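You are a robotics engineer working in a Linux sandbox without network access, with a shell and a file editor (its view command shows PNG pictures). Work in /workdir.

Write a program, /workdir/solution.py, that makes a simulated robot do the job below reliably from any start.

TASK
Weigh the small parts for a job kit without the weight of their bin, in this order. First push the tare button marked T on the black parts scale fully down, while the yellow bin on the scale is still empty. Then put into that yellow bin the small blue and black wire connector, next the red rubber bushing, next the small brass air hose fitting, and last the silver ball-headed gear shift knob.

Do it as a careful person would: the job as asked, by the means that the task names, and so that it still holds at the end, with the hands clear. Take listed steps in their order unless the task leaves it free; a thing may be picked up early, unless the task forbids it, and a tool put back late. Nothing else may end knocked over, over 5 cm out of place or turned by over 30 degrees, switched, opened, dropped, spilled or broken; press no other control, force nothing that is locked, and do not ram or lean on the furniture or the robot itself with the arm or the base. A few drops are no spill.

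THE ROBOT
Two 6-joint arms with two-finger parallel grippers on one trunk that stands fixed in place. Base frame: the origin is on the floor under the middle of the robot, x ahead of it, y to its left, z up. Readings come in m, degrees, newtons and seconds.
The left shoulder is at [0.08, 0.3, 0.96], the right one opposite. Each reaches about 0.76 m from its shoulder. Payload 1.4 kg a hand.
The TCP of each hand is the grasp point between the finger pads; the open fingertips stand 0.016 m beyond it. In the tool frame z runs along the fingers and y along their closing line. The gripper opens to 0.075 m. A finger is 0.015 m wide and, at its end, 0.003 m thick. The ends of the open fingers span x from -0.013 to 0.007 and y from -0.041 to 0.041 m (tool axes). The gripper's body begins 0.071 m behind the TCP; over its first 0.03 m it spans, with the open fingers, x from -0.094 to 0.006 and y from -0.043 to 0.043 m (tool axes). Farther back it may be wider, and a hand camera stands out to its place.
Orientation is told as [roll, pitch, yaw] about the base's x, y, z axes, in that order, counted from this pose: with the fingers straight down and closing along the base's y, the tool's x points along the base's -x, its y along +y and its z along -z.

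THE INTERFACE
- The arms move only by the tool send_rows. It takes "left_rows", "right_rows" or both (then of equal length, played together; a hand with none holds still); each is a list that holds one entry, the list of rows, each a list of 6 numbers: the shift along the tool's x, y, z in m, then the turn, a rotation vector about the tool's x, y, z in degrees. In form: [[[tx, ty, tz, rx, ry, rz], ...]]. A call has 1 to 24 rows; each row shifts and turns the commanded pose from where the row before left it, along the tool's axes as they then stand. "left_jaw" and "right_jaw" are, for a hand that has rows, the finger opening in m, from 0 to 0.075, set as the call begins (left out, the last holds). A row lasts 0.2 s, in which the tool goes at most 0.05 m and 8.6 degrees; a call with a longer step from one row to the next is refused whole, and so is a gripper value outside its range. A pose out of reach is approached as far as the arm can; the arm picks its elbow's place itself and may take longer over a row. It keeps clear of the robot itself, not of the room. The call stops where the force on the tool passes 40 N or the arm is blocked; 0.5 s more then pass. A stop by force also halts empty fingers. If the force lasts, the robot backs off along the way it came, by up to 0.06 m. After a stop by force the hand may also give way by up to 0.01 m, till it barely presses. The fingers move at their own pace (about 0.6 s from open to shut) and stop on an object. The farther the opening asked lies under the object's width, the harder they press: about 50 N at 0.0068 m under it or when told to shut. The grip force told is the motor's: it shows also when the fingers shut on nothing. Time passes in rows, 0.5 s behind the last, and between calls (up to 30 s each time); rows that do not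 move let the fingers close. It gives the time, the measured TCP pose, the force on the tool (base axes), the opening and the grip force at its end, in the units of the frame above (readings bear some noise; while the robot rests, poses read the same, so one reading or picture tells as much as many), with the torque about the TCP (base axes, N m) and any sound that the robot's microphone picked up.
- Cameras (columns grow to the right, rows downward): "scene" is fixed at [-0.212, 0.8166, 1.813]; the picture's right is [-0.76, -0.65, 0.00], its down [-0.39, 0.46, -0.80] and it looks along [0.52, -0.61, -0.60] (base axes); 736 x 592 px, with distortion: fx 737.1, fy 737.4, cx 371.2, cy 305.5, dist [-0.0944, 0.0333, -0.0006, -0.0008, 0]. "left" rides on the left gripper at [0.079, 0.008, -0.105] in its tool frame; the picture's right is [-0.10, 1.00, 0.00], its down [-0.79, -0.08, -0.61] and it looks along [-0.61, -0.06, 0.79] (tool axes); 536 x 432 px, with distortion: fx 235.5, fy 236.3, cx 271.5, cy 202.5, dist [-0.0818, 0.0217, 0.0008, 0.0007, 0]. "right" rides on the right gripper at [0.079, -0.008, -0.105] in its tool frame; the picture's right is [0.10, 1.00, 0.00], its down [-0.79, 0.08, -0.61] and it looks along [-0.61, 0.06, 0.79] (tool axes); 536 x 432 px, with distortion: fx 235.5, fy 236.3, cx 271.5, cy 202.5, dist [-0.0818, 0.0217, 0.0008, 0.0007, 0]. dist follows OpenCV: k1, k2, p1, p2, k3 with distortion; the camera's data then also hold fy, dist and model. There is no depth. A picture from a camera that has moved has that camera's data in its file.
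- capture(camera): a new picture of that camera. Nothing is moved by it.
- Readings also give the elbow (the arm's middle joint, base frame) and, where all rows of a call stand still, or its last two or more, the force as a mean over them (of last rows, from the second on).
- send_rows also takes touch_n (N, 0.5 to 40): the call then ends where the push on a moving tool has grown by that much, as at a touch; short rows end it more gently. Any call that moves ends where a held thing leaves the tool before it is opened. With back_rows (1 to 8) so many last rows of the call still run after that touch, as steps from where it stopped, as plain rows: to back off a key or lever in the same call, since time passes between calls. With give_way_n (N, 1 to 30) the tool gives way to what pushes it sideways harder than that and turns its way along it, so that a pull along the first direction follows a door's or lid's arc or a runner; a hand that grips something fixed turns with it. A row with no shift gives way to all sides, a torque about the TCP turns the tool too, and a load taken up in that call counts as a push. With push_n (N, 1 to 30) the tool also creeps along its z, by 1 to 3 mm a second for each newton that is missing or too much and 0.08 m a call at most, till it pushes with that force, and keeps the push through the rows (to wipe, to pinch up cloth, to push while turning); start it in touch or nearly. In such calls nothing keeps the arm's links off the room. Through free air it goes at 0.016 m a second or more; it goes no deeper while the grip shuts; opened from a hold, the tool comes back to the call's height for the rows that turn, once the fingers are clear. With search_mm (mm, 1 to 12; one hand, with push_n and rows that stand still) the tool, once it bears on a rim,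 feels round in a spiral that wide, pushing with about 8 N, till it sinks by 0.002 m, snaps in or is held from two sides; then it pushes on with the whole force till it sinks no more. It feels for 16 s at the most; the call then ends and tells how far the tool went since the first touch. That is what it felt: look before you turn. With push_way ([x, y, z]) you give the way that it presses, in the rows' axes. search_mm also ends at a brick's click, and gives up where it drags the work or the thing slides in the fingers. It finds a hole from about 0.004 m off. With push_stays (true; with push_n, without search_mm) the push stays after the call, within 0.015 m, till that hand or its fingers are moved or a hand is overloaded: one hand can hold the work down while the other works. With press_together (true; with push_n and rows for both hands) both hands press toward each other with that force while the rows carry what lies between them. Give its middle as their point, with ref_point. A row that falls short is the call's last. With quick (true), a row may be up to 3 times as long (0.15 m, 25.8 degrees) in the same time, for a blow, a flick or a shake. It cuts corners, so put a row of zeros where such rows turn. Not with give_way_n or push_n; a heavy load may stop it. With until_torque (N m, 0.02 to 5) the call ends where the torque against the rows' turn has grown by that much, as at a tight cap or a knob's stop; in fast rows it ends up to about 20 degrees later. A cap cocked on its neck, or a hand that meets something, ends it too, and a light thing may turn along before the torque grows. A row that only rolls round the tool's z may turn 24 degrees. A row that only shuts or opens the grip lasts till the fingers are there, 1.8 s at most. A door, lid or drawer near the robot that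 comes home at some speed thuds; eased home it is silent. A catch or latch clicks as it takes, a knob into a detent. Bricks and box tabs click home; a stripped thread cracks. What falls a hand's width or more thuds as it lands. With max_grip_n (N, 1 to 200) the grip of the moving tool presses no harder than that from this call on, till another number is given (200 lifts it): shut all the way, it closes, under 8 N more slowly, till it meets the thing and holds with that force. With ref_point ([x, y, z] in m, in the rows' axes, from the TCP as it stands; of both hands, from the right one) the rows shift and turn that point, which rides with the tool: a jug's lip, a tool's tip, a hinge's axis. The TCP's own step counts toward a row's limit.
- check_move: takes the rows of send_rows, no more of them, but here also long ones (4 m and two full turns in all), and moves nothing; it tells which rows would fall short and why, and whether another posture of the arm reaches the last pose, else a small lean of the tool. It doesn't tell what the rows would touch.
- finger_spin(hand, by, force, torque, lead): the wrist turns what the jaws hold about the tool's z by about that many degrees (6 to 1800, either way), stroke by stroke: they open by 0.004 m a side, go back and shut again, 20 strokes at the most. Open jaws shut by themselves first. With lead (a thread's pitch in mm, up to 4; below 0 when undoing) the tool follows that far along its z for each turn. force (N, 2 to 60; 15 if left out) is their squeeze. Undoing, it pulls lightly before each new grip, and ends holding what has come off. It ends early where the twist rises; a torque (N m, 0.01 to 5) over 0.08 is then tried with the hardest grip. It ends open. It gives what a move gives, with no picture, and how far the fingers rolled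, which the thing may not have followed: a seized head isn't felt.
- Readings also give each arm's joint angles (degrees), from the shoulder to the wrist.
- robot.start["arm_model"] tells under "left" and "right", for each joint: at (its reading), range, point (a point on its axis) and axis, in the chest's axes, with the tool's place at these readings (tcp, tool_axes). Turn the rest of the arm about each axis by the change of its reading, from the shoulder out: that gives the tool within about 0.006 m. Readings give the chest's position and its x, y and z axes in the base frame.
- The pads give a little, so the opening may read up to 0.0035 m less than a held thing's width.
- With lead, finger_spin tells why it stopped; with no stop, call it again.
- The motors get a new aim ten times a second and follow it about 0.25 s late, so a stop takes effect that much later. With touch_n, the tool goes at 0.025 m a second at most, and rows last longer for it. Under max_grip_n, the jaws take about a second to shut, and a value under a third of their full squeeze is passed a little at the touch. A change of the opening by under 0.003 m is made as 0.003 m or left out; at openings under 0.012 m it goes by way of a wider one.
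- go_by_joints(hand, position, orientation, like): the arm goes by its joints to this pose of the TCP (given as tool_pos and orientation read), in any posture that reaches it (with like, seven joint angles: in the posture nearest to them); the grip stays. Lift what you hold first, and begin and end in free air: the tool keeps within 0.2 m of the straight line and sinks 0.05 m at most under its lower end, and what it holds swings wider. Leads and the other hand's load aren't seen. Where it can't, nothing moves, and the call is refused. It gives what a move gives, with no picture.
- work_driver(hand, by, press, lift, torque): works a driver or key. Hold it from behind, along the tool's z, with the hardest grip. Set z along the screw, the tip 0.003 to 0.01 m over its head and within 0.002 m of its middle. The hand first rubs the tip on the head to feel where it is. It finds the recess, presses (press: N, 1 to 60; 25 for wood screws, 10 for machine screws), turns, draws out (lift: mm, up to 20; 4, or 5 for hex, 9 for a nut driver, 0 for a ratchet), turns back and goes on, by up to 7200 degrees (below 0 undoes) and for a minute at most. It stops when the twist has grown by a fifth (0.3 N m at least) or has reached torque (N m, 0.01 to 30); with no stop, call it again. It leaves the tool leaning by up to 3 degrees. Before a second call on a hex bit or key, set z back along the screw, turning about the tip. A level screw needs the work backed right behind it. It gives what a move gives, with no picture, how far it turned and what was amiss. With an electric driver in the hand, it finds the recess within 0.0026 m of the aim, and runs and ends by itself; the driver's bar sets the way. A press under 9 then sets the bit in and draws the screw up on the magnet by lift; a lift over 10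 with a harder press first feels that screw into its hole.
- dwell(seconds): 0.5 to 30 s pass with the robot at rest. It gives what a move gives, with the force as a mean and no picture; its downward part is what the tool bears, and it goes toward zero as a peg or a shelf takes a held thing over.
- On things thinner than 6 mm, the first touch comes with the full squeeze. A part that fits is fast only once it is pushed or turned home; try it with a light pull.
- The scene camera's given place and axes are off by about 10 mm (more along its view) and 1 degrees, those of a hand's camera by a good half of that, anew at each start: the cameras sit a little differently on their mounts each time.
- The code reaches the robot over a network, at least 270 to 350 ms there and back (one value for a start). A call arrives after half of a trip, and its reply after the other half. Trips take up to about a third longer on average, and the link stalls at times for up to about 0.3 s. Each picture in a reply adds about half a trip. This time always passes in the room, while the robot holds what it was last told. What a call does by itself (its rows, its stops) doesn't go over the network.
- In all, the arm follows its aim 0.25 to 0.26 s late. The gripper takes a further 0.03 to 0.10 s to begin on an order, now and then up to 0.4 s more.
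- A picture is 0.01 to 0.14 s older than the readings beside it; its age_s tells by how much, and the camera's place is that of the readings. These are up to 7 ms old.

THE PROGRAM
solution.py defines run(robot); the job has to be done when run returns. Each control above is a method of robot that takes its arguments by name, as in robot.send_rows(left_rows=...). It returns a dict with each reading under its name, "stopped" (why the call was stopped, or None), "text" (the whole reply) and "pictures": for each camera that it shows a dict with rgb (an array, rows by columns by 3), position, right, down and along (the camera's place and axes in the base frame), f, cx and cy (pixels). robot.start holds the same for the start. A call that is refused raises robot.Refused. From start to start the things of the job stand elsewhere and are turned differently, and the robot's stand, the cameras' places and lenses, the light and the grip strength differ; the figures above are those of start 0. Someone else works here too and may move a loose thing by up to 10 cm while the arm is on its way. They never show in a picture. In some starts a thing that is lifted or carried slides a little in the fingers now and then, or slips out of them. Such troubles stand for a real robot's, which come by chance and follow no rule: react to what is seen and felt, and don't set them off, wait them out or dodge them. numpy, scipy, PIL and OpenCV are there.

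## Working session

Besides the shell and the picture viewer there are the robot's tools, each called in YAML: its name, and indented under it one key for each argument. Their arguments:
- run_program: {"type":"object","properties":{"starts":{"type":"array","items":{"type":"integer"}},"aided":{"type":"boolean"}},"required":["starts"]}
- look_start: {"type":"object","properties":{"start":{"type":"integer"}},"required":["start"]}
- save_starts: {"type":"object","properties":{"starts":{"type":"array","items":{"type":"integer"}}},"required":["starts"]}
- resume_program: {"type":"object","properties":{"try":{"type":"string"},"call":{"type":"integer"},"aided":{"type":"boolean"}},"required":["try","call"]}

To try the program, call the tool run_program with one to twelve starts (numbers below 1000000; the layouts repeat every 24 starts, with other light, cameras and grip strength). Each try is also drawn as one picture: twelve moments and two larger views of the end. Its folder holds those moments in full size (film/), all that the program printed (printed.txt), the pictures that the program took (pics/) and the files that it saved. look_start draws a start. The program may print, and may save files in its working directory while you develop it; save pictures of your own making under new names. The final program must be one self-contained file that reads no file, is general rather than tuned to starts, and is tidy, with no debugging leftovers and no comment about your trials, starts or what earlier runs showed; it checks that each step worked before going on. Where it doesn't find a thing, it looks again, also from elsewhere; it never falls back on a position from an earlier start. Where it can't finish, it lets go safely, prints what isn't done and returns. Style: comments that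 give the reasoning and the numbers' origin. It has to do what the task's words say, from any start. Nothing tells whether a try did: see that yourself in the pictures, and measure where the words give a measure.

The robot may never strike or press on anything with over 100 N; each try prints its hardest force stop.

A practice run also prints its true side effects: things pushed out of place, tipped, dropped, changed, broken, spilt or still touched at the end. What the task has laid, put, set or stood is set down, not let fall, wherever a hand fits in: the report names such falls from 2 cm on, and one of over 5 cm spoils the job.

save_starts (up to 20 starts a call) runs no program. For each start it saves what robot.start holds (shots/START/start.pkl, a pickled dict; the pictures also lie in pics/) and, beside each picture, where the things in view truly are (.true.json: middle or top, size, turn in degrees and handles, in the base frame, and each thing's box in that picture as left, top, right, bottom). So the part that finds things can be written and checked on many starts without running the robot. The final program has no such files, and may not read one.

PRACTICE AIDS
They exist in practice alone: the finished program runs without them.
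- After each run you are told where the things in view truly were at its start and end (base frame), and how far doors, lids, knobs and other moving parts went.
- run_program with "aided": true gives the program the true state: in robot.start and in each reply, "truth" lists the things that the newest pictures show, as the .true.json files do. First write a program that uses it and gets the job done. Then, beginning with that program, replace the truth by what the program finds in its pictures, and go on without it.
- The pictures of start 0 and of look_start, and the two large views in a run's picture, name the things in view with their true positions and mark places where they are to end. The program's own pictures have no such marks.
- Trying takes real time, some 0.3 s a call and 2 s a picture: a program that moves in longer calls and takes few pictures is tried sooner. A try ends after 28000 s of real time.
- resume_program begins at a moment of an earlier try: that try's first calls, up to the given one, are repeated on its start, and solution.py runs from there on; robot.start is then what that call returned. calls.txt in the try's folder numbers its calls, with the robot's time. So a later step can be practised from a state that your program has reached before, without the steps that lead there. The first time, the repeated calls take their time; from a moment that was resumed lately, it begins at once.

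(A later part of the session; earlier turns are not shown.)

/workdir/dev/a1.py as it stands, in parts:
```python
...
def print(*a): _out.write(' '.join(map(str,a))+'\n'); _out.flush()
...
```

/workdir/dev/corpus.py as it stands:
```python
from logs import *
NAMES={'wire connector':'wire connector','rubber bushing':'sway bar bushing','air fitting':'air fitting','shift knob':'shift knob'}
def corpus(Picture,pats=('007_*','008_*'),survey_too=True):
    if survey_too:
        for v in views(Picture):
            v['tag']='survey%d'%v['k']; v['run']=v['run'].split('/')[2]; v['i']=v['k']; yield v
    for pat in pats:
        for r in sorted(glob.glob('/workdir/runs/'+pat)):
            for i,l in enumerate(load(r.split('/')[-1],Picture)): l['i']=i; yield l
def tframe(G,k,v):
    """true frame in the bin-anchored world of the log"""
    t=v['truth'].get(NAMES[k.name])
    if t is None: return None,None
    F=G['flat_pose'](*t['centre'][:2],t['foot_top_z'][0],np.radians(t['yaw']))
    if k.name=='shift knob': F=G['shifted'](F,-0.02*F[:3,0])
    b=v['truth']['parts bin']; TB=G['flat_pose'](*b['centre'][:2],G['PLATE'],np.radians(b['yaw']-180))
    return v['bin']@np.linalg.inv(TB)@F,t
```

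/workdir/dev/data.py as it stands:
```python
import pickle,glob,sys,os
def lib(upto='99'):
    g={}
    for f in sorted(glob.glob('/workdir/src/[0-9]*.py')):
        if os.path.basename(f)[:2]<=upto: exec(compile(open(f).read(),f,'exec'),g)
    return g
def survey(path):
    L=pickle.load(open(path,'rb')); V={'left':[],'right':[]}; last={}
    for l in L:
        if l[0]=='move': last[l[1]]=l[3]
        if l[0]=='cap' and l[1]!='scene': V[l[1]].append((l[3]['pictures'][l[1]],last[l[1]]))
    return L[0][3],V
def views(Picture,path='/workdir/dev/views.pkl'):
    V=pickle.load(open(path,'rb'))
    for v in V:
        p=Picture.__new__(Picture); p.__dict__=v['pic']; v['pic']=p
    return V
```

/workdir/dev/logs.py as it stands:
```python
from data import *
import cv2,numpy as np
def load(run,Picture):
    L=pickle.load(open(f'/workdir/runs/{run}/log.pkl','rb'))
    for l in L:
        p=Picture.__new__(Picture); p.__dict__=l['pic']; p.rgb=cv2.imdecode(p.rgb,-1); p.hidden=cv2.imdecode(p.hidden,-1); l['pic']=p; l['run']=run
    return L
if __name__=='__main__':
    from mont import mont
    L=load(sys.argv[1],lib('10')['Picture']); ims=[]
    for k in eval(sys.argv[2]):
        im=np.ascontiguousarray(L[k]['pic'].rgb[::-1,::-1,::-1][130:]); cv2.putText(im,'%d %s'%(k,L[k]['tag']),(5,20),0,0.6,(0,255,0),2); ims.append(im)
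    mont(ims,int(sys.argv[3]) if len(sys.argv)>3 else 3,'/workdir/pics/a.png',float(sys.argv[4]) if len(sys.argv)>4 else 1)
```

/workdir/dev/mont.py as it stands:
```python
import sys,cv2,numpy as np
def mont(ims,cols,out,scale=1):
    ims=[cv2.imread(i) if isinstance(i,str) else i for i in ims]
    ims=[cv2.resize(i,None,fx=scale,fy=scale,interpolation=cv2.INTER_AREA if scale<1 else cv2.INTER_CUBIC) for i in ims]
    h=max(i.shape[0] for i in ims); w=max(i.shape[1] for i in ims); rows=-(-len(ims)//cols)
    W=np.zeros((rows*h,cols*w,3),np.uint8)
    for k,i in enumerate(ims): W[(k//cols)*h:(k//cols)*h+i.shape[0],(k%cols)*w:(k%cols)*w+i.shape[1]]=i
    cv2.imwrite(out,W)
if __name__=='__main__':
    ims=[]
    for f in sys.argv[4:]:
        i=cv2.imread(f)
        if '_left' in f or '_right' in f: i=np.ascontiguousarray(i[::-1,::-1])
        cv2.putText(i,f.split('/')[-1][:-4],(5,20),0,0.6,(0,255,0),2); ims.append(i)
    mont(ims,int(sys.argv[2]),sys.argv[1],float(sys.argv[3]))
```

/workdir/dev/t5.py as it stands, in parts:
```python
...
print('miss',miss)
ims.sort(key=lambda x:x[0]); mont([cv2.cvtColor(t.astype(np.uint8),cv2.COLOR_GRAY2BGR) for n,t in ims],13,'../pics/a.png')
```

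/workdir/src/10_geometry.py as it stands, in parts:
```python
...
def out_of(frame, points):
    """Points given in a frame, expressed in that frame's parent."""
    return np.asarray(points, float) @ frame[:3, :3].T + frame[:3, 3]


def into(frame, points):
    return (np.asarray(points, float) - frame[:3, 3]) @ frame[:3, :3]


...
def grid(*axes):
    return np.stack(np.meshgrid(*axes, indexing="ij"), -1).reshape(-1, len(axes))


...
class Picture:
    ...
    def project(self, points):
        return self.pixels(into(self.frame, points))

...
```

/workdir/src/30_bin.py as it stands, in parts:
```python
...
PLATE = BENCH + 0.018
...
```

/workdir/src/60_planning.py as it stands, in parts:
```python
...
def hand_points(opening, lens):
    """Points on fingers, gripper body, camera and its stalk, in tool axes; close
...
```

run_program:
  starts: [26,30,32,33,35,38,40,41]
  aided: true

```text
start 26: the program ran to its end; ended at 265 s after 121 calls; force stops 0; side effects: wire connector was let fall 2 cm into its place; picture: runs/011_start26/film.png
truly, at the start (base frame, m): parts scale tare button middle [0.544, -0.015, 0.949], slid to -0.0 (shut 0.0, open 0.002); wire connector middle [0.599, -0.203, 0.947], turned 169.0 degrees; parts bin middle [0.648, 0.04, 0.986], turned 180.0 degrees; sway bar bushing middle [0.562, -0.117, 0.943], turned -106.0 degrees; air fitting middle [0.63, 0.209, 0.949], turned 134.0 degrees; shift knob middle [0.558, 0.198, 0.947], turned 69.0 degrees; onboard air compressor middle [0.72, -0.312, 0.984], turned -170.0 degrees; wheel cleaner bottle middle [0.627, 0.513, 1.042], turned -120.0 degrees; parts scale middle [0.63, 0.04, 0.939], turned -90.0 degrees; vacuum floor nozzle middle [0.744, 0.218,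 0.673], turned -90.0 degrees; shop vacuum switch middle [0.632, 0.025, 0.677], turned to -0.0 degrees (shut 0.0, open 50.0); bench grinder switch middle [0.809, 0.315, 0.961], turned to -0.0 degrees (shut 0.0, open 50.0); race number card middle [0.703, 0.008, 0.93], its own corners [[0.589, -0.044, 0.931], [0.785, -0.086, 0.93], [0.816, 0.06, 0.93], [0.621, 0.103, 0.93]], 100% lying open; sunglasses middle [0.795, -0.16, 0.95], turned -180.0 degrees
truly, at the end (base frame, m): parts scale tare button middle [0.544, -0.015, 0.949], slid to -0.0 (shut 0.0, open 0.002); wire connector middle [0.658, 0.021, 0.968], turned 167.0 degrees; parts bin middle [0.648, 0.037, 0.985], turned -180.0 degrees; sway bar bushing middle [0.671, 0.04, 0.972], turned -83.0 degrees; air fitting middle [0.689, 0.07, 0.97], turned 146.0 degrees; shift knob middle [0.647, 0.065, 0.968], turned -154.0 degrees; onboard air compressor middle [0.72, -0.312, 0.984], turned -170.0 degrees; wheel cleaner bottle middle [0.627, 0.513, 1.042], turned -120.0 degrees; parts scale middle [0.63, 0.04, 0.939], turned -90.0 degrees; bench grinder switch middle [0.809, 0.315, 0.961], turned to -0.0 degrees (shut 0.0, open 50.0); sunglasses middle [0.795, -0.16, 0.95], turned -180.0 degrees; race number card middle [0.703, 0.008, 0.93], its own corners [[0.589, -0.044, 0.931], [0.785, -0.086, 0.93], [0.816, 0.06, 0.93], [0.621, 0.103, 0.93]], 100% lying open
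truly, parts that move: parts scale tare button slides from 0 (shut) to 2 (open) mm: -0 at the start, -0 to 2 on the way, -0 at the end; shop vacuum switch turns from 0 (shut) to 50 (open) degrees: -0 at the start, -0 to -0 on the way, -0 at the end; bench grinder switch turns from 0 (shut) to 50 (open) degrees: -0 at the start, -0 to -0 on the way, -0 at the end; bench grinder stone turns from 0 (shut) to 360 (open) degrees: 0 at the start, 0 to 0 on the way, 0 at the end; bench grinder wire wheel turns from 0 (shut) to 360 (open) degrees: 0 at the start, 0 to 0 on the way, 0 at the end

start 30: the program ran to its end; ended at 280 s after 122 calls; force stops 0; side effects: none; picture: runs/011_start30/film.png
truly, at the start (base frame, m): parts scale tare button middle [0.494, -0.015, 0.949], slid to -0.0 (shut 0.0, open 0.002); wire connector middle [0.511, -0.141, 0.947], turned -57.0 degrees; parts bin middle [0.598, 0.04, 0.986], turned 180.0 degrees; sway bar bushing middle [0.58, -0.168, 0.943], turned 127.0 degrees; air fitting middle [0.6, 0.196, 0.949], turned -31.0 degrees; shift knob middle [0.519, 0.195, 0.947], turned 100.0 degrees; onboard air compressor middle [0.67, -0.312, 0.984], turned -170.0 degrees; wheel cleaner bottle middle [0.577, 0.513, 1.042], turned -120.0 degrees; parts scale middle [0.58, 0.04, 0.939], turned -90.0 degrees; shop vacuum switch middle [0.582, 0.025, 0.677], turned to -0.0 degrees (shut 0.0, open 50.0); vacuum floor nozzle middle [0.694, 0.218, 0.673], turned -90.0 degrees
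truly, at the end (base frame, m): parts scale tare button middle [0.494, -0.015, 0.949], slid to -0.0 (shut 0.0, open 0.002); wire connector middle [0.609, 0.023, 0.968], turned -54.0 degrees; parts bin middle [0.598, 0.04, 0.985], turned 180.0 degrees; sway bar bushing middle [0.612, 0.082, 0.964], turned 157.0 degrees; air fitting middle [0.583, 0.007, 0.959], turned 13.0 degrees; shift knob middle [0.582, 0.046, 0.976], turned 109.0 degrees; onboard air compressor middle [0.67, -0.312, 0.984], turned -170.0 degrees; wheel cleaner bottle middle [0.577, 0.513, 1.042], turned -120.0 degrees; parts scale middle [0.58, 0.04, 0.939], turned -90.0 degrees; bench grinder switch middle [0.759, 0.315, 0.961], turned to -0.0 degrees (shut 0.0, open 50.0); sunglasses middle [0.745, -0.16, 0.95], turned -180.0 degrees; race number card middle [0.653, 0.008, 0.93], its own corners [[0.539, -0.044, 0.931], [0.735, -0.086, 0.93], [0.766, 0.06, 0.93], [0.571, 0.103, 0.93]], 100% lying open; compressor bracket middle [0.689, -0.594, 0.974], turned -165.0 degrees; bench grinder stone middle [0.845, 0.18, 1.045], turned to 0.0 degrees (shut 0.0, open 360.0)
truly, parts that move: parts scale tare button slides from 0 (shut) to 2 (open) mm: -0 at the start, -0 to 2 on the way, -0 at the end; shop vacuum switch turns from 0 (shut) to 50 (open) degrees: -0 at the start, -0 to -0 on the way, -0 at the end; bench grinder switch turns from 0 (shut) to 50 (open) degrees: -0 at the start, -0 to -0 on the way, -0 at the end; bench grinder stone turns from 0 (shut) to 360 (open) degrees: 0 at the start, 0 to 0 on the way, 0 at the end; bench grinder wire wheel turns from 0 (shut) to 360 (open) degrees: 0 at the start, 0 to 0 on the way, 0 at the end

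start 32: the program ran to its end; ended at 284 s after 122 calls; force stops 0; side effects: none; picture: runs/011_start32/film.png
truly, at the start (base frame, m): parts scale tare button middle [0.544, -0.015, 0.949], slid to -0.0 (shut 0.0, open 0.002); wire connector middle [0.555, -0.191, 0.947], turned 172.0 degrees; parts bin middle [0.648, 0.04, 0.986], turned 180.0 degrees; sway bar bushing middle [0.657, -0.19, 0.943], turned -54.0 degrees; air fitting middle [0.652, 0.342, 0.949], turned 43.0 degrees; shift knob middle [0.638, 0.183, 0.947], turned 46.0 degrees; onboard air compressor middle [0.72, -0.312, 0.984], turned -170.0 degrees; wheel cleaner bottle middle [0.627, 0.513, 1.042], turned -120.0 degrees; parts scale middle [0.63, 0.04, 0.939], turned -90.0 degrees; vacuum floor nozzle middle [0.744, 0.218, 0.673], turned -90.0 degrees; shop vacuum switch middle [0.632, 0.025, 0.677], turned to -0.0 degrees (shut 0.0, open 50.0); bench grinder switch middle [0.809, 0.315, 0.961], turned to -0.0 degrees (shut 0.0, open 50.0); race number card middle [0.703, 0.008, 0.93], its own corners [[0.589, -0.044, 0.931], [0.785, -0.086, 0.93], [0.816, 0.06, 0.93], [0.621, 0.103, 0.93]], 100% lying open; sunglasses middle [0.795, -0.16, 0.95], turned -180.0 degrees
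truly, at the end (base frame, m): parts scale tare button middle [0.544, -0.015, 0.949], slid to -0.0 (shut 0.0, open 0.002); wire connector middle [0.651, -0.011, 0.968], turned -141.0 degrees; parts bin middle [0.648, 0.039, 0.985], turned -180.0 degrees; sway bar bushing middle [0.661, 0.024, 0.971], turned -30.0 degrees; air fitting middle [0.67, 0.057, 0.97], turned 37.0 degrees; shift knob middle [0.657, 0.07, 0.968], turned 33.0 degrees; onboard air compressor middle [0.72, -0.312, 0.984], turned -170.0 degrees; wheel cleaner bottle middle [0.627, 0.513, 1.042], turned -120.0 degrees; parts scale middle [0.63, 0.04, 0.939], turned -90.0 degrees; bench grinder switch middle [0.809, 0.315, 0.961], turned to -0.0 degrees (shut 0.0, open 50.0); sunglasses middle [0.795, -0.16, 0.95], turned -180.0 degrees
truly, parts that move: parts scale tare button slides from 0 (shut) to 2 (open) mm: -0 at the start, -0 to 2 on the way, -0 at the end; shop vacuum switch turns from 0 (shut) to 50 (open) degrees: -0 at the start, -0 to -0 on the way, -0 at the end; bench grinder switch turns from 0 (shut) to 50 (open) degrees: -0 at the start, -0 to -0 on the way, -0 at the end; bench grinder stone turns from 0 (shut) to 360 (open) degrees: 0 at the start, 0 to 0 on the way, 0 at the end; bench grinder wire wheel turns from 0 (shut) to 360 (open) degrees: 0 at the start, 0 to 0 on the way, 0 at the end

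start 33: the program ran to its end; ended at 245 s after 119 calls; force stops 0; side effects: none; picture: runs/011_start33/film.png
truly, at the start (base frame, m): parts scale tare button middle [0.544, -0.065, 0.949], slid to -0.0 (shut 0.0, open 0.002); wire connector middle [0.569, -0.198, 0.947], turned -167.0 degrees; parts bin middle [0.648, -0.01, 0.986], turned 180.0 degrees; sway bar bushing middle [0.651, -0.169, 0.943], turned 167.0 degrees; air fitting middle [0.616, 0.297, 0.949], turned -88.0 degrees; shift knob middle [0.618, 0.15, 0.947], turned 71.0 degrees; wheel cleaner bottle middle [0.627, 0.463, 1.042], turned -120.0 degrees; onboard air compressor middle [0.72, -0.362, 0.984], turned -170.0 degrees; parts scale middle [0.63, -0.01, 0.939], turned -90.0 degrees; race number card middle [0.703, -0.042, 0.93], its own corners [[0.589, -0.094, 0.931], [0.785, -0.136, 0.93], [0.816, 0.01, 0.93], [0.621, 0.053, 0.93]], 100% lying open; sunglasses middle [0.795, -0.21, 0.95], turned -180.0 degrees; shop vacuum switch middle [0.632, -0.025, 0.677], turned to -0.0 degrees (shut 0.0, open 50.0); vacuum floor nozzle middle [0.744, 0.168, 0.673], turned -90.0 degrees; bench vise screw handle middle [0.461, 0.72, 0.94], turned to -0.0 degrees (shut -1800.0, open 3600.0)
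truly, at the end (base frame, m): parts scale tare button middle [0.544, -0.065, 0.949], slid to -0.0 (shut 0.0, open 0.002); wire connector middle [0.651, -0.033, 0.968], turned -55.0 degrees; parts bin middle [0.647, -0.01, 0.985], turned -180.0 degrees; sway bar bushing middle [0.664, 0.012, 0.964], turned -162.0 degrees; air fitting middle [0.655, 0.045, 0.97], turned -148.0 degrees; shift knob middle [0.61, 0.034, 0.965], turned 111.0 degrees; wheel cleaner bottle middle [0.627, 0.463, 1.042], turned -120.0 degrees; onboard air compressor middle [0.72, -0.362, 0.984], turned -170.0 degrees; parts scale middle [0.63, -0.01, 0.939], turned -90.0 degrees; bench grinder switch middle [0.809, 0.265, 0.961], turned to -0.0 degrees (shut 0.0, open 50.0); sunglasses middle [0.795, -0.21, 0.95], turned -180.0 degrees; race number card middle [0.703, -0.042, 0.93], its own corners [[0.589, -0.094, 0.931], [0.785, -0.136, 0.93], [0.816, 0.01, 0.93], [0.621, 0.053, 0.93]], 100% lying open
truly, parts that move: parts scale tare button slides from 0 (shut) to 2 (open) mm: -0 at the start, -0 to 2 on the way, -0 at the end; shop vacuum switch turns from 0 (shut) to 50 (open) degrees: -0 at the start, -0 to -0 on the way, -0 at the end; bench vise screw handle turns from -1800 (shut) to 3600 (open) degrees: -0 at the start, -0 to -0 on the way, -0 at the end; bench grinder switch turns from 0 (shut) to 50 (open) degrees: -0 at the start, -0 to -0 on the way, -0 at the end; bench grinder stone turns from 0 (shut) to 360 (open) degrees: 0 at the start, 0 to 0 on the way, 0 at the end; bench grinder wire wheel turns from 0 (shut) to 360 (open) degrees: 0 at the start, 0 to 0 on the way, 0 at the end; bench vise jaw slides from 0 (shut) to 90 (open) mm: 30 at the start, 30 to 30 on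 the way, 30 at the end

start 35: the program ran to its end; ended at 318 s after 133 calls; force stops 0; side effects: none; picture: runs/011_start35/film.png
truly, at the start (base frame, m): parts scale tare button middle [0.494, -0.065, 0.949], slid to -0.0 (shut 0.0, open 0.002); wire connector middle [0.528, -0.179, 0.947], turned -69.0 degrees; parts bin middle [0.598, -0.01, 0.986], turned 180.0 degrees; sway bar bushing middle [0.619, -0.188, 0.943], turned 148.0 degrees; air fitting middle [0.521, 0.324, 0.949], turned -127.0 degrees; shift knob middle [0.53, 0.161, 0.947], turned 22.0 degrees; wheel cleaner bottle middle [0.577, 0.463, 1.042], turned -120.0 degrees; onboard air compressor middle [0.67, -0.362, 0.984], turned -170.0 degrees; parts scale middle [0.58, -0.01, 0.939], turned -90.0 degrees; bench vise screw handle middle [0.411, 0.72, 0.94], turned to -0.0 degrees (shut -1800.0, open 3600.0); race number card middle [0.653, -0.042, 0.93], its own corners [[0.539, -0.094, 0.931], [0.735, -0.136, 0.93], [0.766, 0.01, 0.93], [0.571, 0.053, 0.93]], 100% lying open
truly, at the end (base frame, m): parts scale tare button middle [0.494, -0.065, 0.949], slid to -0.0 (shut 0.0, open 0.002); wire connector middle [0.592, -0.043, 0.968], turned -38.0 degrees; parts bin middle [0.598, -0.01, 0.985], turned 180.0 degrees; sway bar bushing middle [0.614, 0.003, 0.964], turned 130.0 degrees; air fitting middle [0.594, 0.018, 0.958], turned -37.0 degrees; shift knob middle [0.593, 0.042, 0.965], turned -157.0 degrees; wheel cleaner bottle middle [0.577, 0.463, 1.042], turned -120.0 degrees; onboard air compressor middle [0.67, -0.362, 0.984], turned -170.0 degrees; bench grinder switch middle [0.759, 0.265, 0.961], turned to -0.0 degrees (shut 0.0, open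 50.0); parts scale middle [0.58, -0.01, 0.939], turned -90.0 degrees; sunglasses middle [0.745, -0.21, 0.95], turned -180.0 degrees; race number card middle [0.653, -0.042, 0.93], its own corners [[0.539, -0.094, 0.931], [0.735, -0.136, 0.93], [0.766, 0.01, 0.93], [0.571, 0.053, 0.93]], 100% lying open; bench vise jaw middle [0.5, 0.72, 1.014], slid to 0.03 (shut 0.0, open 0.09); bench grinder wire wheel middle [0.845, 0.4, 1.045], turned to 0.0 degrees (shut 0.0, open 360.0)
truly, parts that move: parts scale tare button slides from 0 (shut) to 2 (open) mm: -0 at the start, -0 to 2 on the way, -0 at the end; bench vise screw handle turns from -1800 (shut) to 3600 (open) degrees: -0 at the start, -0 to -0 on the way, -0 at the end; bench grinder switch turns from 0 (shut) to 50 (open) degrees: -0 at the start, -0 to -0 on the way, -0 at the end; bench vise jaw slides from 0 (shut) to 90 (open) mm: 30 at the start, 30 to 30 on the way, 30 at the end; bench grinder wire wheel turns from 0 (shut) to 360 (open) degrees: 0 at the start, 0 to 0 on the way, 0 at the end; bench grinder stone turns from 0 (shut) to 360 (open) degrees: 0 at the start, 0 to 0 on the way, 0 at the end; shop vacuum switch turns from 0 (shut) to 50 (open) degrees: -0 at the start, -0 to -0 on the way, -0 at the end

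start 38: the program ran to its end; ended at 259 s after 117 calls; force stops 0; side effects: none; picture: runs/011_start38/film.png
truly, at the start (base frame, m): parts scale tare button middle [0.494, -0.115, 0.949], slid to -0.0 (shut 0.0, open 0.002); wire connector middle [0.54, -0.215, 0.947], turned 116.0 degrees; parts bin middle [0.598, -0.06, 0.986], turned 180.0 degrees; sway bar bushing middle [0.626, -0.245, 0.943], turned 23.0 degrees; air fitting middle [0.586, 0.171, 0.949], turned 147.0 degrees; shift knob middle [0.509, 0.096, 0.947], turned 87.0 degrees; wheel cleaner bottle middle [0.577, 0.413, 1.042], turned -120.0 degrees; parts scale middle [0.58, -0.06, 0.939], turned -90.0 degrees; onboard air compressor middle [0.67, -0.412, 0.984], turned -170.0 degrees; race number card middle [0.653, -0.092, 0.93], its own corners [[0.539, -0.144, 0.931], [0.735, -0.186, 0.93], [0.766, -0.04, 0.93], [0.571, 0.003, 0.93]], 100% lying open; shop vacuum switch middle [0.582, -0.075, 0.677], turned to -0.0 degrees (shut 0.0, open 50.0); bench vise jaw middle [0.5, 0.67, 1.014], slid to 0.03 (shut 0.0, open 0.09); sunglasses middle [0.745, -0.26, 0.95], turned -180.0 degrees
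truly, at the end (base frame, m): parts scale tare button middle [0.494, -0.115, 0.949], slid to -0.0 (shut 0.0, open 0.002); wire connector middle [0.616, -0.106, 0.968], turned 120.0 degrees; parts bin middle [0.598, -0.06, 0.985], turned 180.0 degrees; sway bar bushing middle [0.601, -0.036, 0.964], turned 34.0 degrees; air fitting middle [0.626, -0.009, 0.97], turned 116.0 degrees; shift knob middle [0.576, -0.006, 0.983], turned 122.0 degrees; wheel cleaner bottle middle [0.577, 0.413, 1.042], turned -120.0 degrees; onboard air compressor middle [0.67, -0.412, 0.984], turned -170.0 degrees; parts scale middle [0.58, -0.06, 0.939], turned -90.0 degrees; race number card middle [0.653, -0.092, 0.93], its own corners [[0.539, -0.144, 0.931], [0.735, -0.186, 0.93], [0.766, -0.04, 0.93], [0.571, 0.003, 0.93]], 100% lying open; sunglasses middle [0.745, -0.26, 0.95], turned -180.0 degrees; bench grinder switch middle [0.759, 0.215, 0.961], turned to -0.0 degrees (shut 0.0, open 50.0); bench vise jaw middle [0.5, 0.67, 1.014], slid to 0.03 (shut 0.0, open 0.09); bench grinder wire wheel middle [0.845, 0.35, 1.045], turned to 0.0 degrees (shut 0.0, open 360.0)
truly, parts that move: parts scale tare button slides from 0 (shut) to 2 (open) mm: -0 at the start, -0 to 2 on the way, -0 at the end; shop vacuum switch turns from 0 (shut) to 50 (open) degrees: -0 at the start, -0 to -0 on the way, -0 at the end; bench vise jaw slides from 0 (shut) to 90 (open) mm: 30 at the start, 30 to 30 on the way, 30 at the end; bench grinder switch turns from 0 (shut) to 50 (open) degrees: -0 at the start, -0 to -0 on the way, -0 at the end; bench grinder wire wheel turns from 0 (shut) to 360 (open) degrees: 0 at the start, 0 to 0 on the way, 0 at the end; bench vise screw handle turns from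 -1800 (shut) to 3600 (open) degrees: -0 at the start, -0 to -0 on the way, -0 at the end; bench grinder stone turns from 0 (shut) to 360 (open) degrees: 0 at the start, 0 to 0 on the way, 0 at the end

start 40: the program ran to its end; ended at 263 s after 123 calls; force stops 0; side effects: none; picture: runs/011_start40/film.png
truly, at the start (base frame, m): parts scale tare button middle [0.544, -0.115, 0.949], slid to -0.0 (shut 0.0, open 0.002); wire connector middle [0.548, -0.188, 0.947], turned 79.0 degrees; parts bin middle [0.648, -0.06, 0.986], turned 180.0 degrees; sway bar bushing middle [0.581, -0.26, 0.943], turned -4.0 degrees; air fitting middle [0.621, 0.214, 0.949], turned -32.0 degrees; shift knob middle [0.697, 0.096, 0.947], turned -79.0 degrees; wheel cleaner bottle middle [0.627, 0.413, 1.042], turned -120.0 degrees; onboard air compressor middle [0.72, -0.412, 0.984], turned -170.0 degrees; parts scale middle [0.63, -0.06, 0.939], turned -90.0 degrees; race number card middle [0.703, -0.092, 0.93], its own corners [[0.589, -0.144, 0.931], [0.785, -0.186, 0.93], [0.816, -0.04, 0.93], [0.621, 0.003, 0.93]], 100% lying open; bench vise screw handle middle [0.461, 0.67, 0.94], turned to -0.0 degrees (shut -1800.0, open 3600.0); shop vacuum switch middle [0.632, -0.075, 0.677], turned to -0.0 degrees (shut 0.0, open 50.0); sunglasses middle [0.795, -0.26, 0.95], turned -180.0 degrees; bench vise jaw middle [0.55, 0.67, 1.014], slid to 0.03 (shut 0.0, open 0.09); vacuum floor nozzle middle [0.744, 0.118, 0.673], turned -90.0 degrees
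truly, at the end (base frame, m): parts scale tare button middle [0.544, -0.115, 0.949], slid to -0.0 (shut 0.0, open 0.002); wire connector middle [0.652, -0.114, 0.968], turned 30.0 degrees; parts bin middle [0.648, -0.062, 0.985], turned -180.0 degrees; sway bar bushing middle [0.665, -0.041, 0.964], turned 17.0 degrees; air fitting middle [0.688, -0.004, 0.97], turned -74.0 degrees; shift knob middle [0.645, -0.013, 0.968], turned -154.0 degrees; wheel cleaner bottle middle [0.627, 0.413, 1.042], turned -120.0 degrees; onboard air compressor middle [0.72, -0.412, 0.984], turned -170.0 degrees; parts scale middle [0.63, -0.06, 0.939], turned -90.0 degrees; race number card middle [0.703, -0.092, 0.93], its own corners [[0.589, -0.144, 0.931], [0.785, -0.186, 0.93], [0.816, -0.04, 0.93], [0.621, 0.003, 0.93]], 100% lying open; sunglasses middle [0.795, -0.26, 0.95], turned -180.0 degrees; bench vise jaw middle [0.55, 0.67, 1.014], slid to 0.03 (shut 0.0, open 0.09); bench vise screw handle middle [0.461, 0.67, 0.94], turned to -0.0 degrees (shut -1800.0, open 3600.0); bench grinder switch middle [0.809, 0.215, 0.961], turned to -0.0 degrees (shut 0.0, open 50.0)
truly, parts that move: parts scale tare button slides from 0 (shut) to 2 (open) mm: -0 at the start, -0 to 2 on the way, -0 at the end; bench vise screw handle turns from -1800 (shut) to 3600 (open) degrees: -0 at the start, -0 to -0 on the way, -0 at the end; shop vacuum switch turns from 0 (shut) to 50 (open) degrees: -0 at the start, -0 to -0 on the way, -0 at the end; bench vise jaw slides from 0 (shut) to 90 (open) mm: 30 at the start, 30 to 30 on the way, 30 at the end; bench grinder switch turns from 0 (shut) to 50 (open) degrees: -0 at the start, -0 to -0 on the way, -0 at the end; bench grinder stone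 turns from 0 (shut) to 360 (open) degrees: 0 at the start, 0 to 0 on the way, 0 at the end; bench grinder wire wheel turns from 0 (shut) to 360 (open) degrees: 0 at the start, 0 to 0 on the way, 0 at the end

start 41: the program ran to its end; ended at 285 s after 119 calls; force stops 1, the hardest at 40 N; side effects: none; picture: runs/011_start41/film.png
truly, at the start (base frame, m): parts scale tare button middle [0.494, -0.015, 0.949], slid to -0.0 (shut 0.0, open 0.002); wire connector middle [0.533, -0.128, 0.947], turned -104.0 degrees; parts bin middle [0.598, 0.04, 0.986], turned 180.0 degrees; sway bar bushing middle [0.623, -0.164, 0.943], turned -127.0 degrees; air fitting middle [0.483, 0.298, 0.949], turned -112.0 degrees; shift knob middle [0.661, 0.182, 0.947], turned 114.0 degrees; onboard air compressor middle [0.67, -0.312, 0.984], turned -170.0 degrees; wheel cleaner bottle middle [0.577, 0.513, 1.042], turned -120.0 degrees; parts scale middle [0.58, 0.04, 0.939], turned -90.0 degrees; vacuum floor nozzle middle [0.694, 0.218, 0.673], turned -90.0 degrees
truly, at the end (base frame, m): parts scale tare button middle [0.494, -0.015, 0.949], slid to -0.0 (shut 0.0, open 0.002); wire connector middle [0.607, 0.0, 0.968], turned 8.0 degrees; parts bin middle [0.589, 0.024, 0.985], turned -179.0 degrees; sway bar bushing middle [0.606, 0.047, 0.964], turned -121.0 degrees; air fitting middle [0.596, -0.034, 0.97], turned -129.0 degrees; shift knob middle [0.661, 0.182, 0.947], turned 114.0 degrees; onboard air compressor middle [0.67, -0.312, 0.984], turned -170.0 degrees; wheel cleaner bottle middle [0.577, 0.513, 1.042], turned -120.0 degrees; parts scale middle [0.58, 0.04, 0.939], turned -90.0 degrees; bench grinder switch middle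 [0.759, 0.315, 0.961], turned to -0.0 degrees (shut 0.0, open 50.0); sunglasses middle [0.745, -0.16, 0.95], turned -180.0 degrees; race number card middle [0.653, 0.008, 0.93], its own corners [[0.539, -0.044, 0.931], [0.735, -0.086, 0.93], [0.766, 0.06, 0.93], [0.571, 0.103, 0.93]], 100% lying open; compressor bracket middle [0.689, -0.594, 0.974], turned -165.0 degrees; bench grinder stone middle [0.845, 0.18, 1.045], turned to 0.0 degrees (shut 0.0, open 360.0)
truly, parts that move: parts scale tare button slides from 0 (shut) to 2 (open) mm: -0 at the start, -0 to 2 on the way, -0 at the end; bench grinder switch turns from 0 (shut) to 50 (open) degrees: -0 at the start, -0 to -0 on the way, -0 at the end; bench grinder stone turns from 0 (shut) to 360 (open) degrees: 0 at the start, 0 to 0 on the way, 0 at the end; shop vacuum switch turns from 0 (shut) to 50 (open) degrees: -0 at the start, -0 to -0 on the way, -0 at the end; bench grinder wire wheel turns from 0 (shut) to 360 (open) degrees: 0 at the start, 0 to 0 on the way, 0 at the end
Stopped, because stopped in row 13 (left hand): the arm was blocked (hand on something outside); the commanded pose is now the measured one. Not done: putting the shift knob in.
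```

```bash
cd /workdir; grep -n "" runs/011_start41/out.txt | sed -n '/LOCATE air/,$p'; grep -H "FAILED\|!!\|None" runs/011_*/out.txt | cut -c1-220
```

```text
78:LOCATE air fitting clock 163.5
79:   look 18 left view fitting 44
80:     fitting match 0.87 credit 0.31 [-110, 258, 1] yaw -74 tilt 0
81:     fitting match 0.69 credit -0.04 [59, 146, -10] yaw 114 tilt 97
82:  seek air fitting [-110, 258, 1] yaw -74 tilt 0 pic 18 truth [-115, 258, 1] yaw -112 tilt 0
83:  located [-112, 259, 1] yaw -68 tilt 0 truth [-115, 258, 1] yaw -112 tilt 0
84:  plan price 3.2 w11 open35 left h6 t38 r0 room63 cpu 16
85:   look 19 left grip fitting 90
86:   aim 0.83 [-1, 1, -2]
87:   look 20 left grip fitting 71
88:   aim 0.84 [0, 0, 0]
89:   lower 0 err [0, 0, 1] [0, 0, 0] lag [2, 0, 0]
90:  gripped 0.0116 29.0
91:  set down left h-39 t48 r-25 room13 [12, -60, 25] yaw -95 tilt 20 fall 10
92:   look 21 left set_down fitting 71
93:   lower 0.0 err [1, 1, -4] [0, 0, 0] lag [2, 0, -10]
94:   look 22 left view fitting 121
95:   panel ([-104, -54, 3], 40, True)
96:   change 0.80
97:     fitting match 0.91 credit 0.47 [4, -64, 22] yaw -70 tilt 0
98:  seek air fitting [4, -64, 22] yaw -70 tilt 0 pic 22 truth [4, -64, 22] yaw -129 tilt 0
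99:LOCATE shift knob clock 227.7
100:   look 23 right view knob 42
101:     ft knob match 0.56 credit -0.12 [-7, -309, -1] yaw 15 tilt 0
102:     ft knob match 0.52 credit -0.16 [-31, -258, -1] yaw 5 tilt 0
103:   look 24 left view knob 135
104:   look 25 left view knob 101
105:     ft knob match 0.72 credit 0.04 [67, 102, -1] yaw -91 tilt 0
106:     ft knob match 0.59 credit -0.09 [128, 79, -1] yaw 89 tilt 0
107:  seek shift knob [67, 102, -1] yaw -91 tilt 0 pic 25 truth [63, 142, -1] yaw 114 tilt 0
108:   look 26 left view knob 60
109:     ft knob match 0.94 credit 0.43 [63, 141, -1] yaw 109 tilt 0
110:     ft knob match 0.58 credit -0.10 [46, 133, -1] yaw -63 tilt 0
111:     ft knob match 0.53 credit -0.15 [122, 130, -1] yaw -81 tilt 0
112:  seek shift knob [63, 141, -1] yaw 109 tilt 0 pic 26 truth [63, 142, -1] yaw 114 tilt 0
113:  located [62, 141, -1] yaw 108 tilt 0 truth [63, 142, -1] yaw 114 tilt 0
114:  plan price 4.5 w32 open56 left h-29 t44 r-2 room18 cpu 5
115:   look 27 left grip knob 62
116:   aim 0.78 [1, 1, 1]
117:   lower 0.025 err [4, 1, -19] [1, 1, 0] lag [6, 0, -25]
118:   look 28 left grip knob 0
119:   aim 0.76 [0, 0, 0]
120:   lower 0.008 err [3, 1, -33] [1, 2, 0] lag [8, 1, -48]
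121:   lower 0 err [2, -1, -40] [0, 1, 0] lag [11, 0, -55]
122:   !! 274 stopped in row 1 (left hand): the force on the tool passed its limit at 40 N (the readings are from after the stop); the commanded pose is now the measured one []
123:  GRIP FAILED stopped in row 1 (left hand): the force on the tool passed its limit at 40 N (the readings are from after the stop); the commanded pose is now the measured one
124:LOCATE shift knob clock 276.8
125:   !! 281 stopped in row 13 (left hand): the arm was blocked (hand on something outside); the commanded pose is now the measured one []
126:END 285.0 bin [0.598, 0.04, 0.985] 180.0
runs/011_start26/out.txt:  plan None cpu 0
runs/011_start32/out.txt:  plan None cpu 0
runs/011_start33/out.txt:  plan None cpu 0
runs/011_start35/out.txt:  GRIP FAILED the part is no longer where it was seen
runs/011_start40/out.txt:   panel None
runs/011_start41/out.txt:   !! 274 stopped in row 1 (left hand): the force on the tool passed its limit at 40 N (the readings are from after the stop); the commanded pose is now the measured one []
runs/011_start41/out.txt:  GRIP FAILED stopped in row 1 (left hand): the force on the tool passed its limit at 40 N (the readings are from after the stop); the commanded pose is now the measured one
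runs/011_start41/out.txt:   !! 281 stopped in row 13 (left hand): the arm was blocked (hand on something outside); the commanded pose is now the measured one []
```

View /workdir/runs/011_start41/film.png

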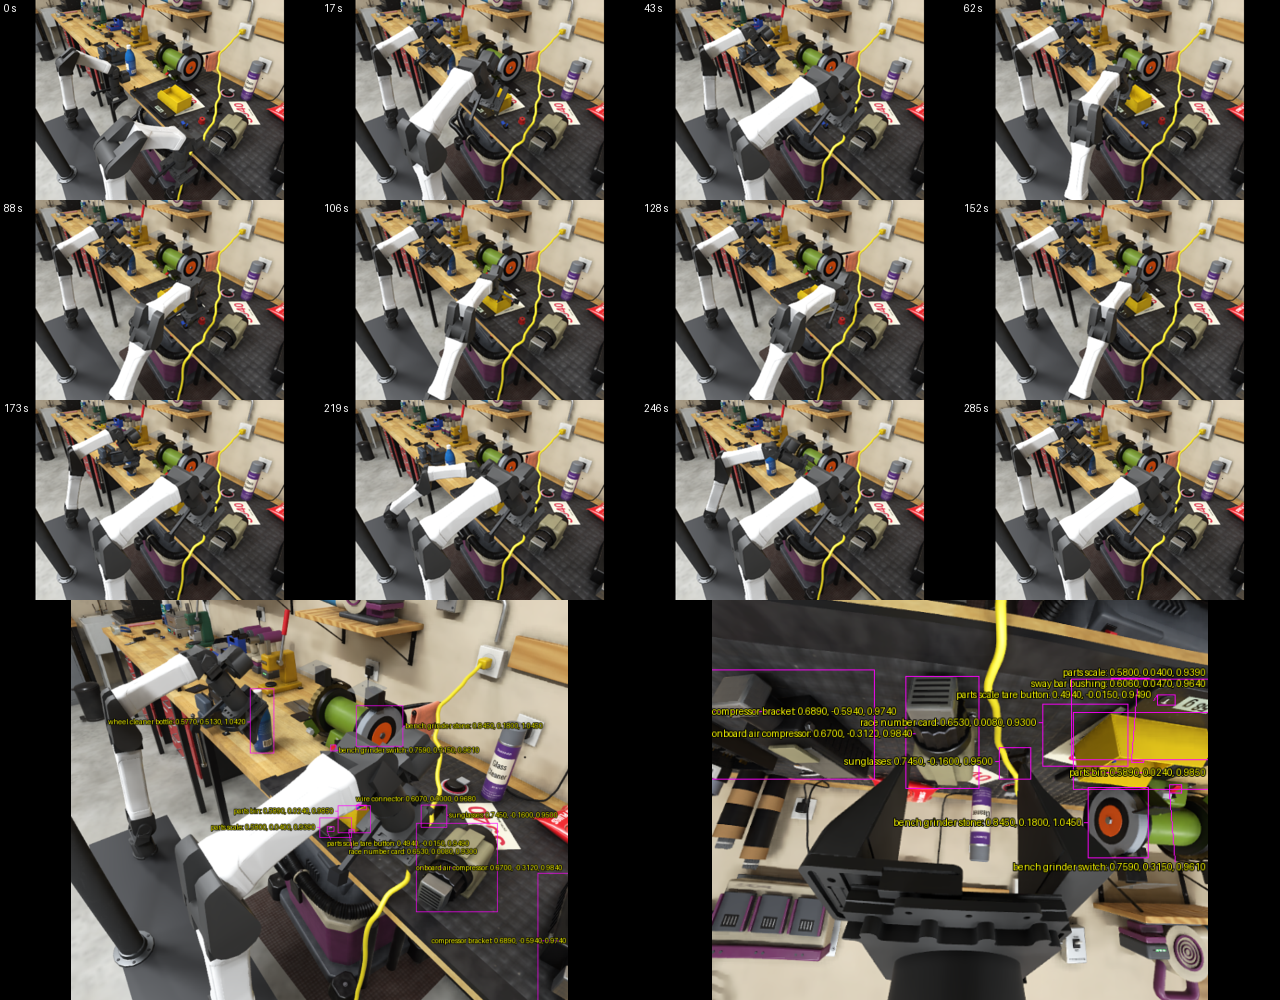

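```bash
cd /workdir/dev; sed -n 1,22p ../runs/011_start41/out.txt | grep -i "knob"; python logs.py 011_start41 "[0,1,25,26,27,28]" 3 1; tail -14 ../runs/011_start41/calls.txt | tr '\n' ';'
```

```text
     ft knob match 0.52 credit -0.16 [10, -313, -1] yaw 9 tilt 0
  seek shift knob [10, -313, -1] yaw 9 tilt 0 pic 3 truth [63, 142, -1] yaw 114 tilt 0
106 254.5 s send_rows;107 254.9 s capture;108 264.8 s send_rows;109 266.5 s send_rows;110 266.9 s capture;111 268.8 s send_rows;112 269.2 s capture;113 270.9 s send_rows;114 272.0 s send_rows;115 273.8 s send_rows;116 275.1 s send_rows;117 276.8 s send_rows;118 281.2 s send_rows;119 285.0 s send_rows;
```

View /workdir/pics/a.png

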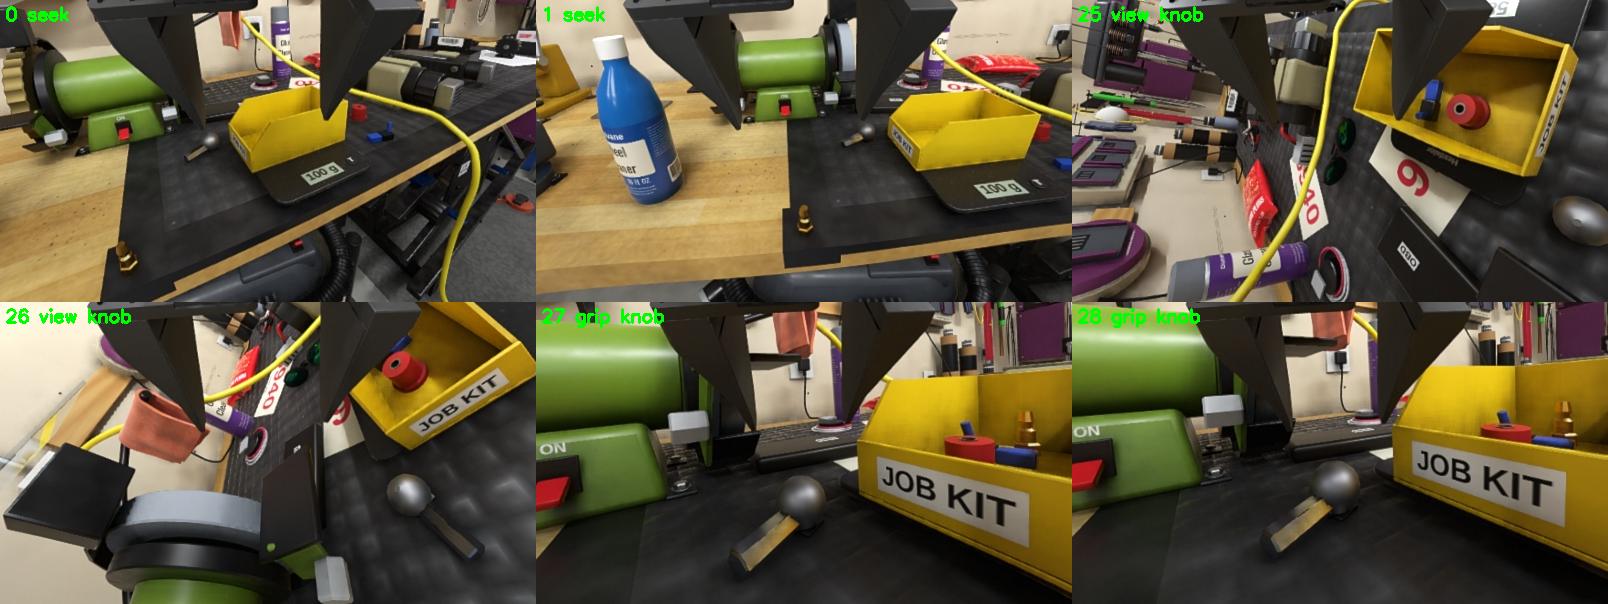

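```bash
cd /workdir/dev; cat > g11.py <<'E'
from corpus import *; G=lib('60'); globals().update(G)
from mont import mont
L=load('011_start41',Picture); ims=[]
def rect(l,z):
    xs,ys=np.arange(.22,-.0,-.0006),np.arange(.30,.04,-.0006); P=out_of(l['bin'],grid(xs,ys,[z-PLATE])).reshape(len(xs),len(ys),3)
    im=cv2.remap(l['pic'].rgb[...,::-1].copy(),l['pic'].project(P).astype(np.float32),None,cv2.INTER_LINEAR); im=(255*(im/255.)**.6).astype(np.uint8)
    for x in(.08,.1,.12,.14): cv2.line(im,(0,int((.22-x)/.0006)),(433,int((.22-x)/.0006)),(0,255,255),1); cv2.putText(im,str(x),(0,int((.22-x)/.0006)),0,.4,(0,255,255))
    for y in(.1,.15,.2): cv2.line(im,(int((.3-y)/.0006),0),(int((.3-y)/.0006),400),(255,255,0),1)
    cv2.putText(im,'%.3f'%z,(5,15),0,.5,(0,255,0)); return im
for z in(1.0,1.015,1.03): ims.append(rect(L[26],z))
for z in(1.0,1.015,1.03): ims.append(rect(L[25],z))
mont(ims,3,'../pics/a.png',1)
for i in (25,26,27,28): print(i,(into(L[i]['bin'],L[i]['pic'].frame[:3,3])*1000).round())
l=L[28]; T=l['pic'].frame@np.linalg.inv(l['mount']); P=into(l['bin'],out_of(T,hand_points(.056,l['mount'][:3,3]))); P[:,2]+=PLATE
for z in np.arange(.98,1.12,.015): s=P[abs(P[:,2]-z)<.008]; print(round(z,3),(s[s[:,0].argmax()][:2]*1000).round())
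E
python g11.py
```

```text
25 [ 19. 145. 261.]
26 [-13. 223. 201.]
27 [-61. 199.  73.]
28 [-59. 198.  63.]
0.98 [ 83. 149.]
0.995 [ 88. 146.]
1.01 [ 87. 150.]
1.025 [ 87. 152.]
1.04 [ 87. 158.]
1.055 [ 88. 162.]
1.07 [ 89. 169.]
1.085 [ 88. 171.]
1.1 [ 87. 172.]
1.115 [ 92. 166.]
```

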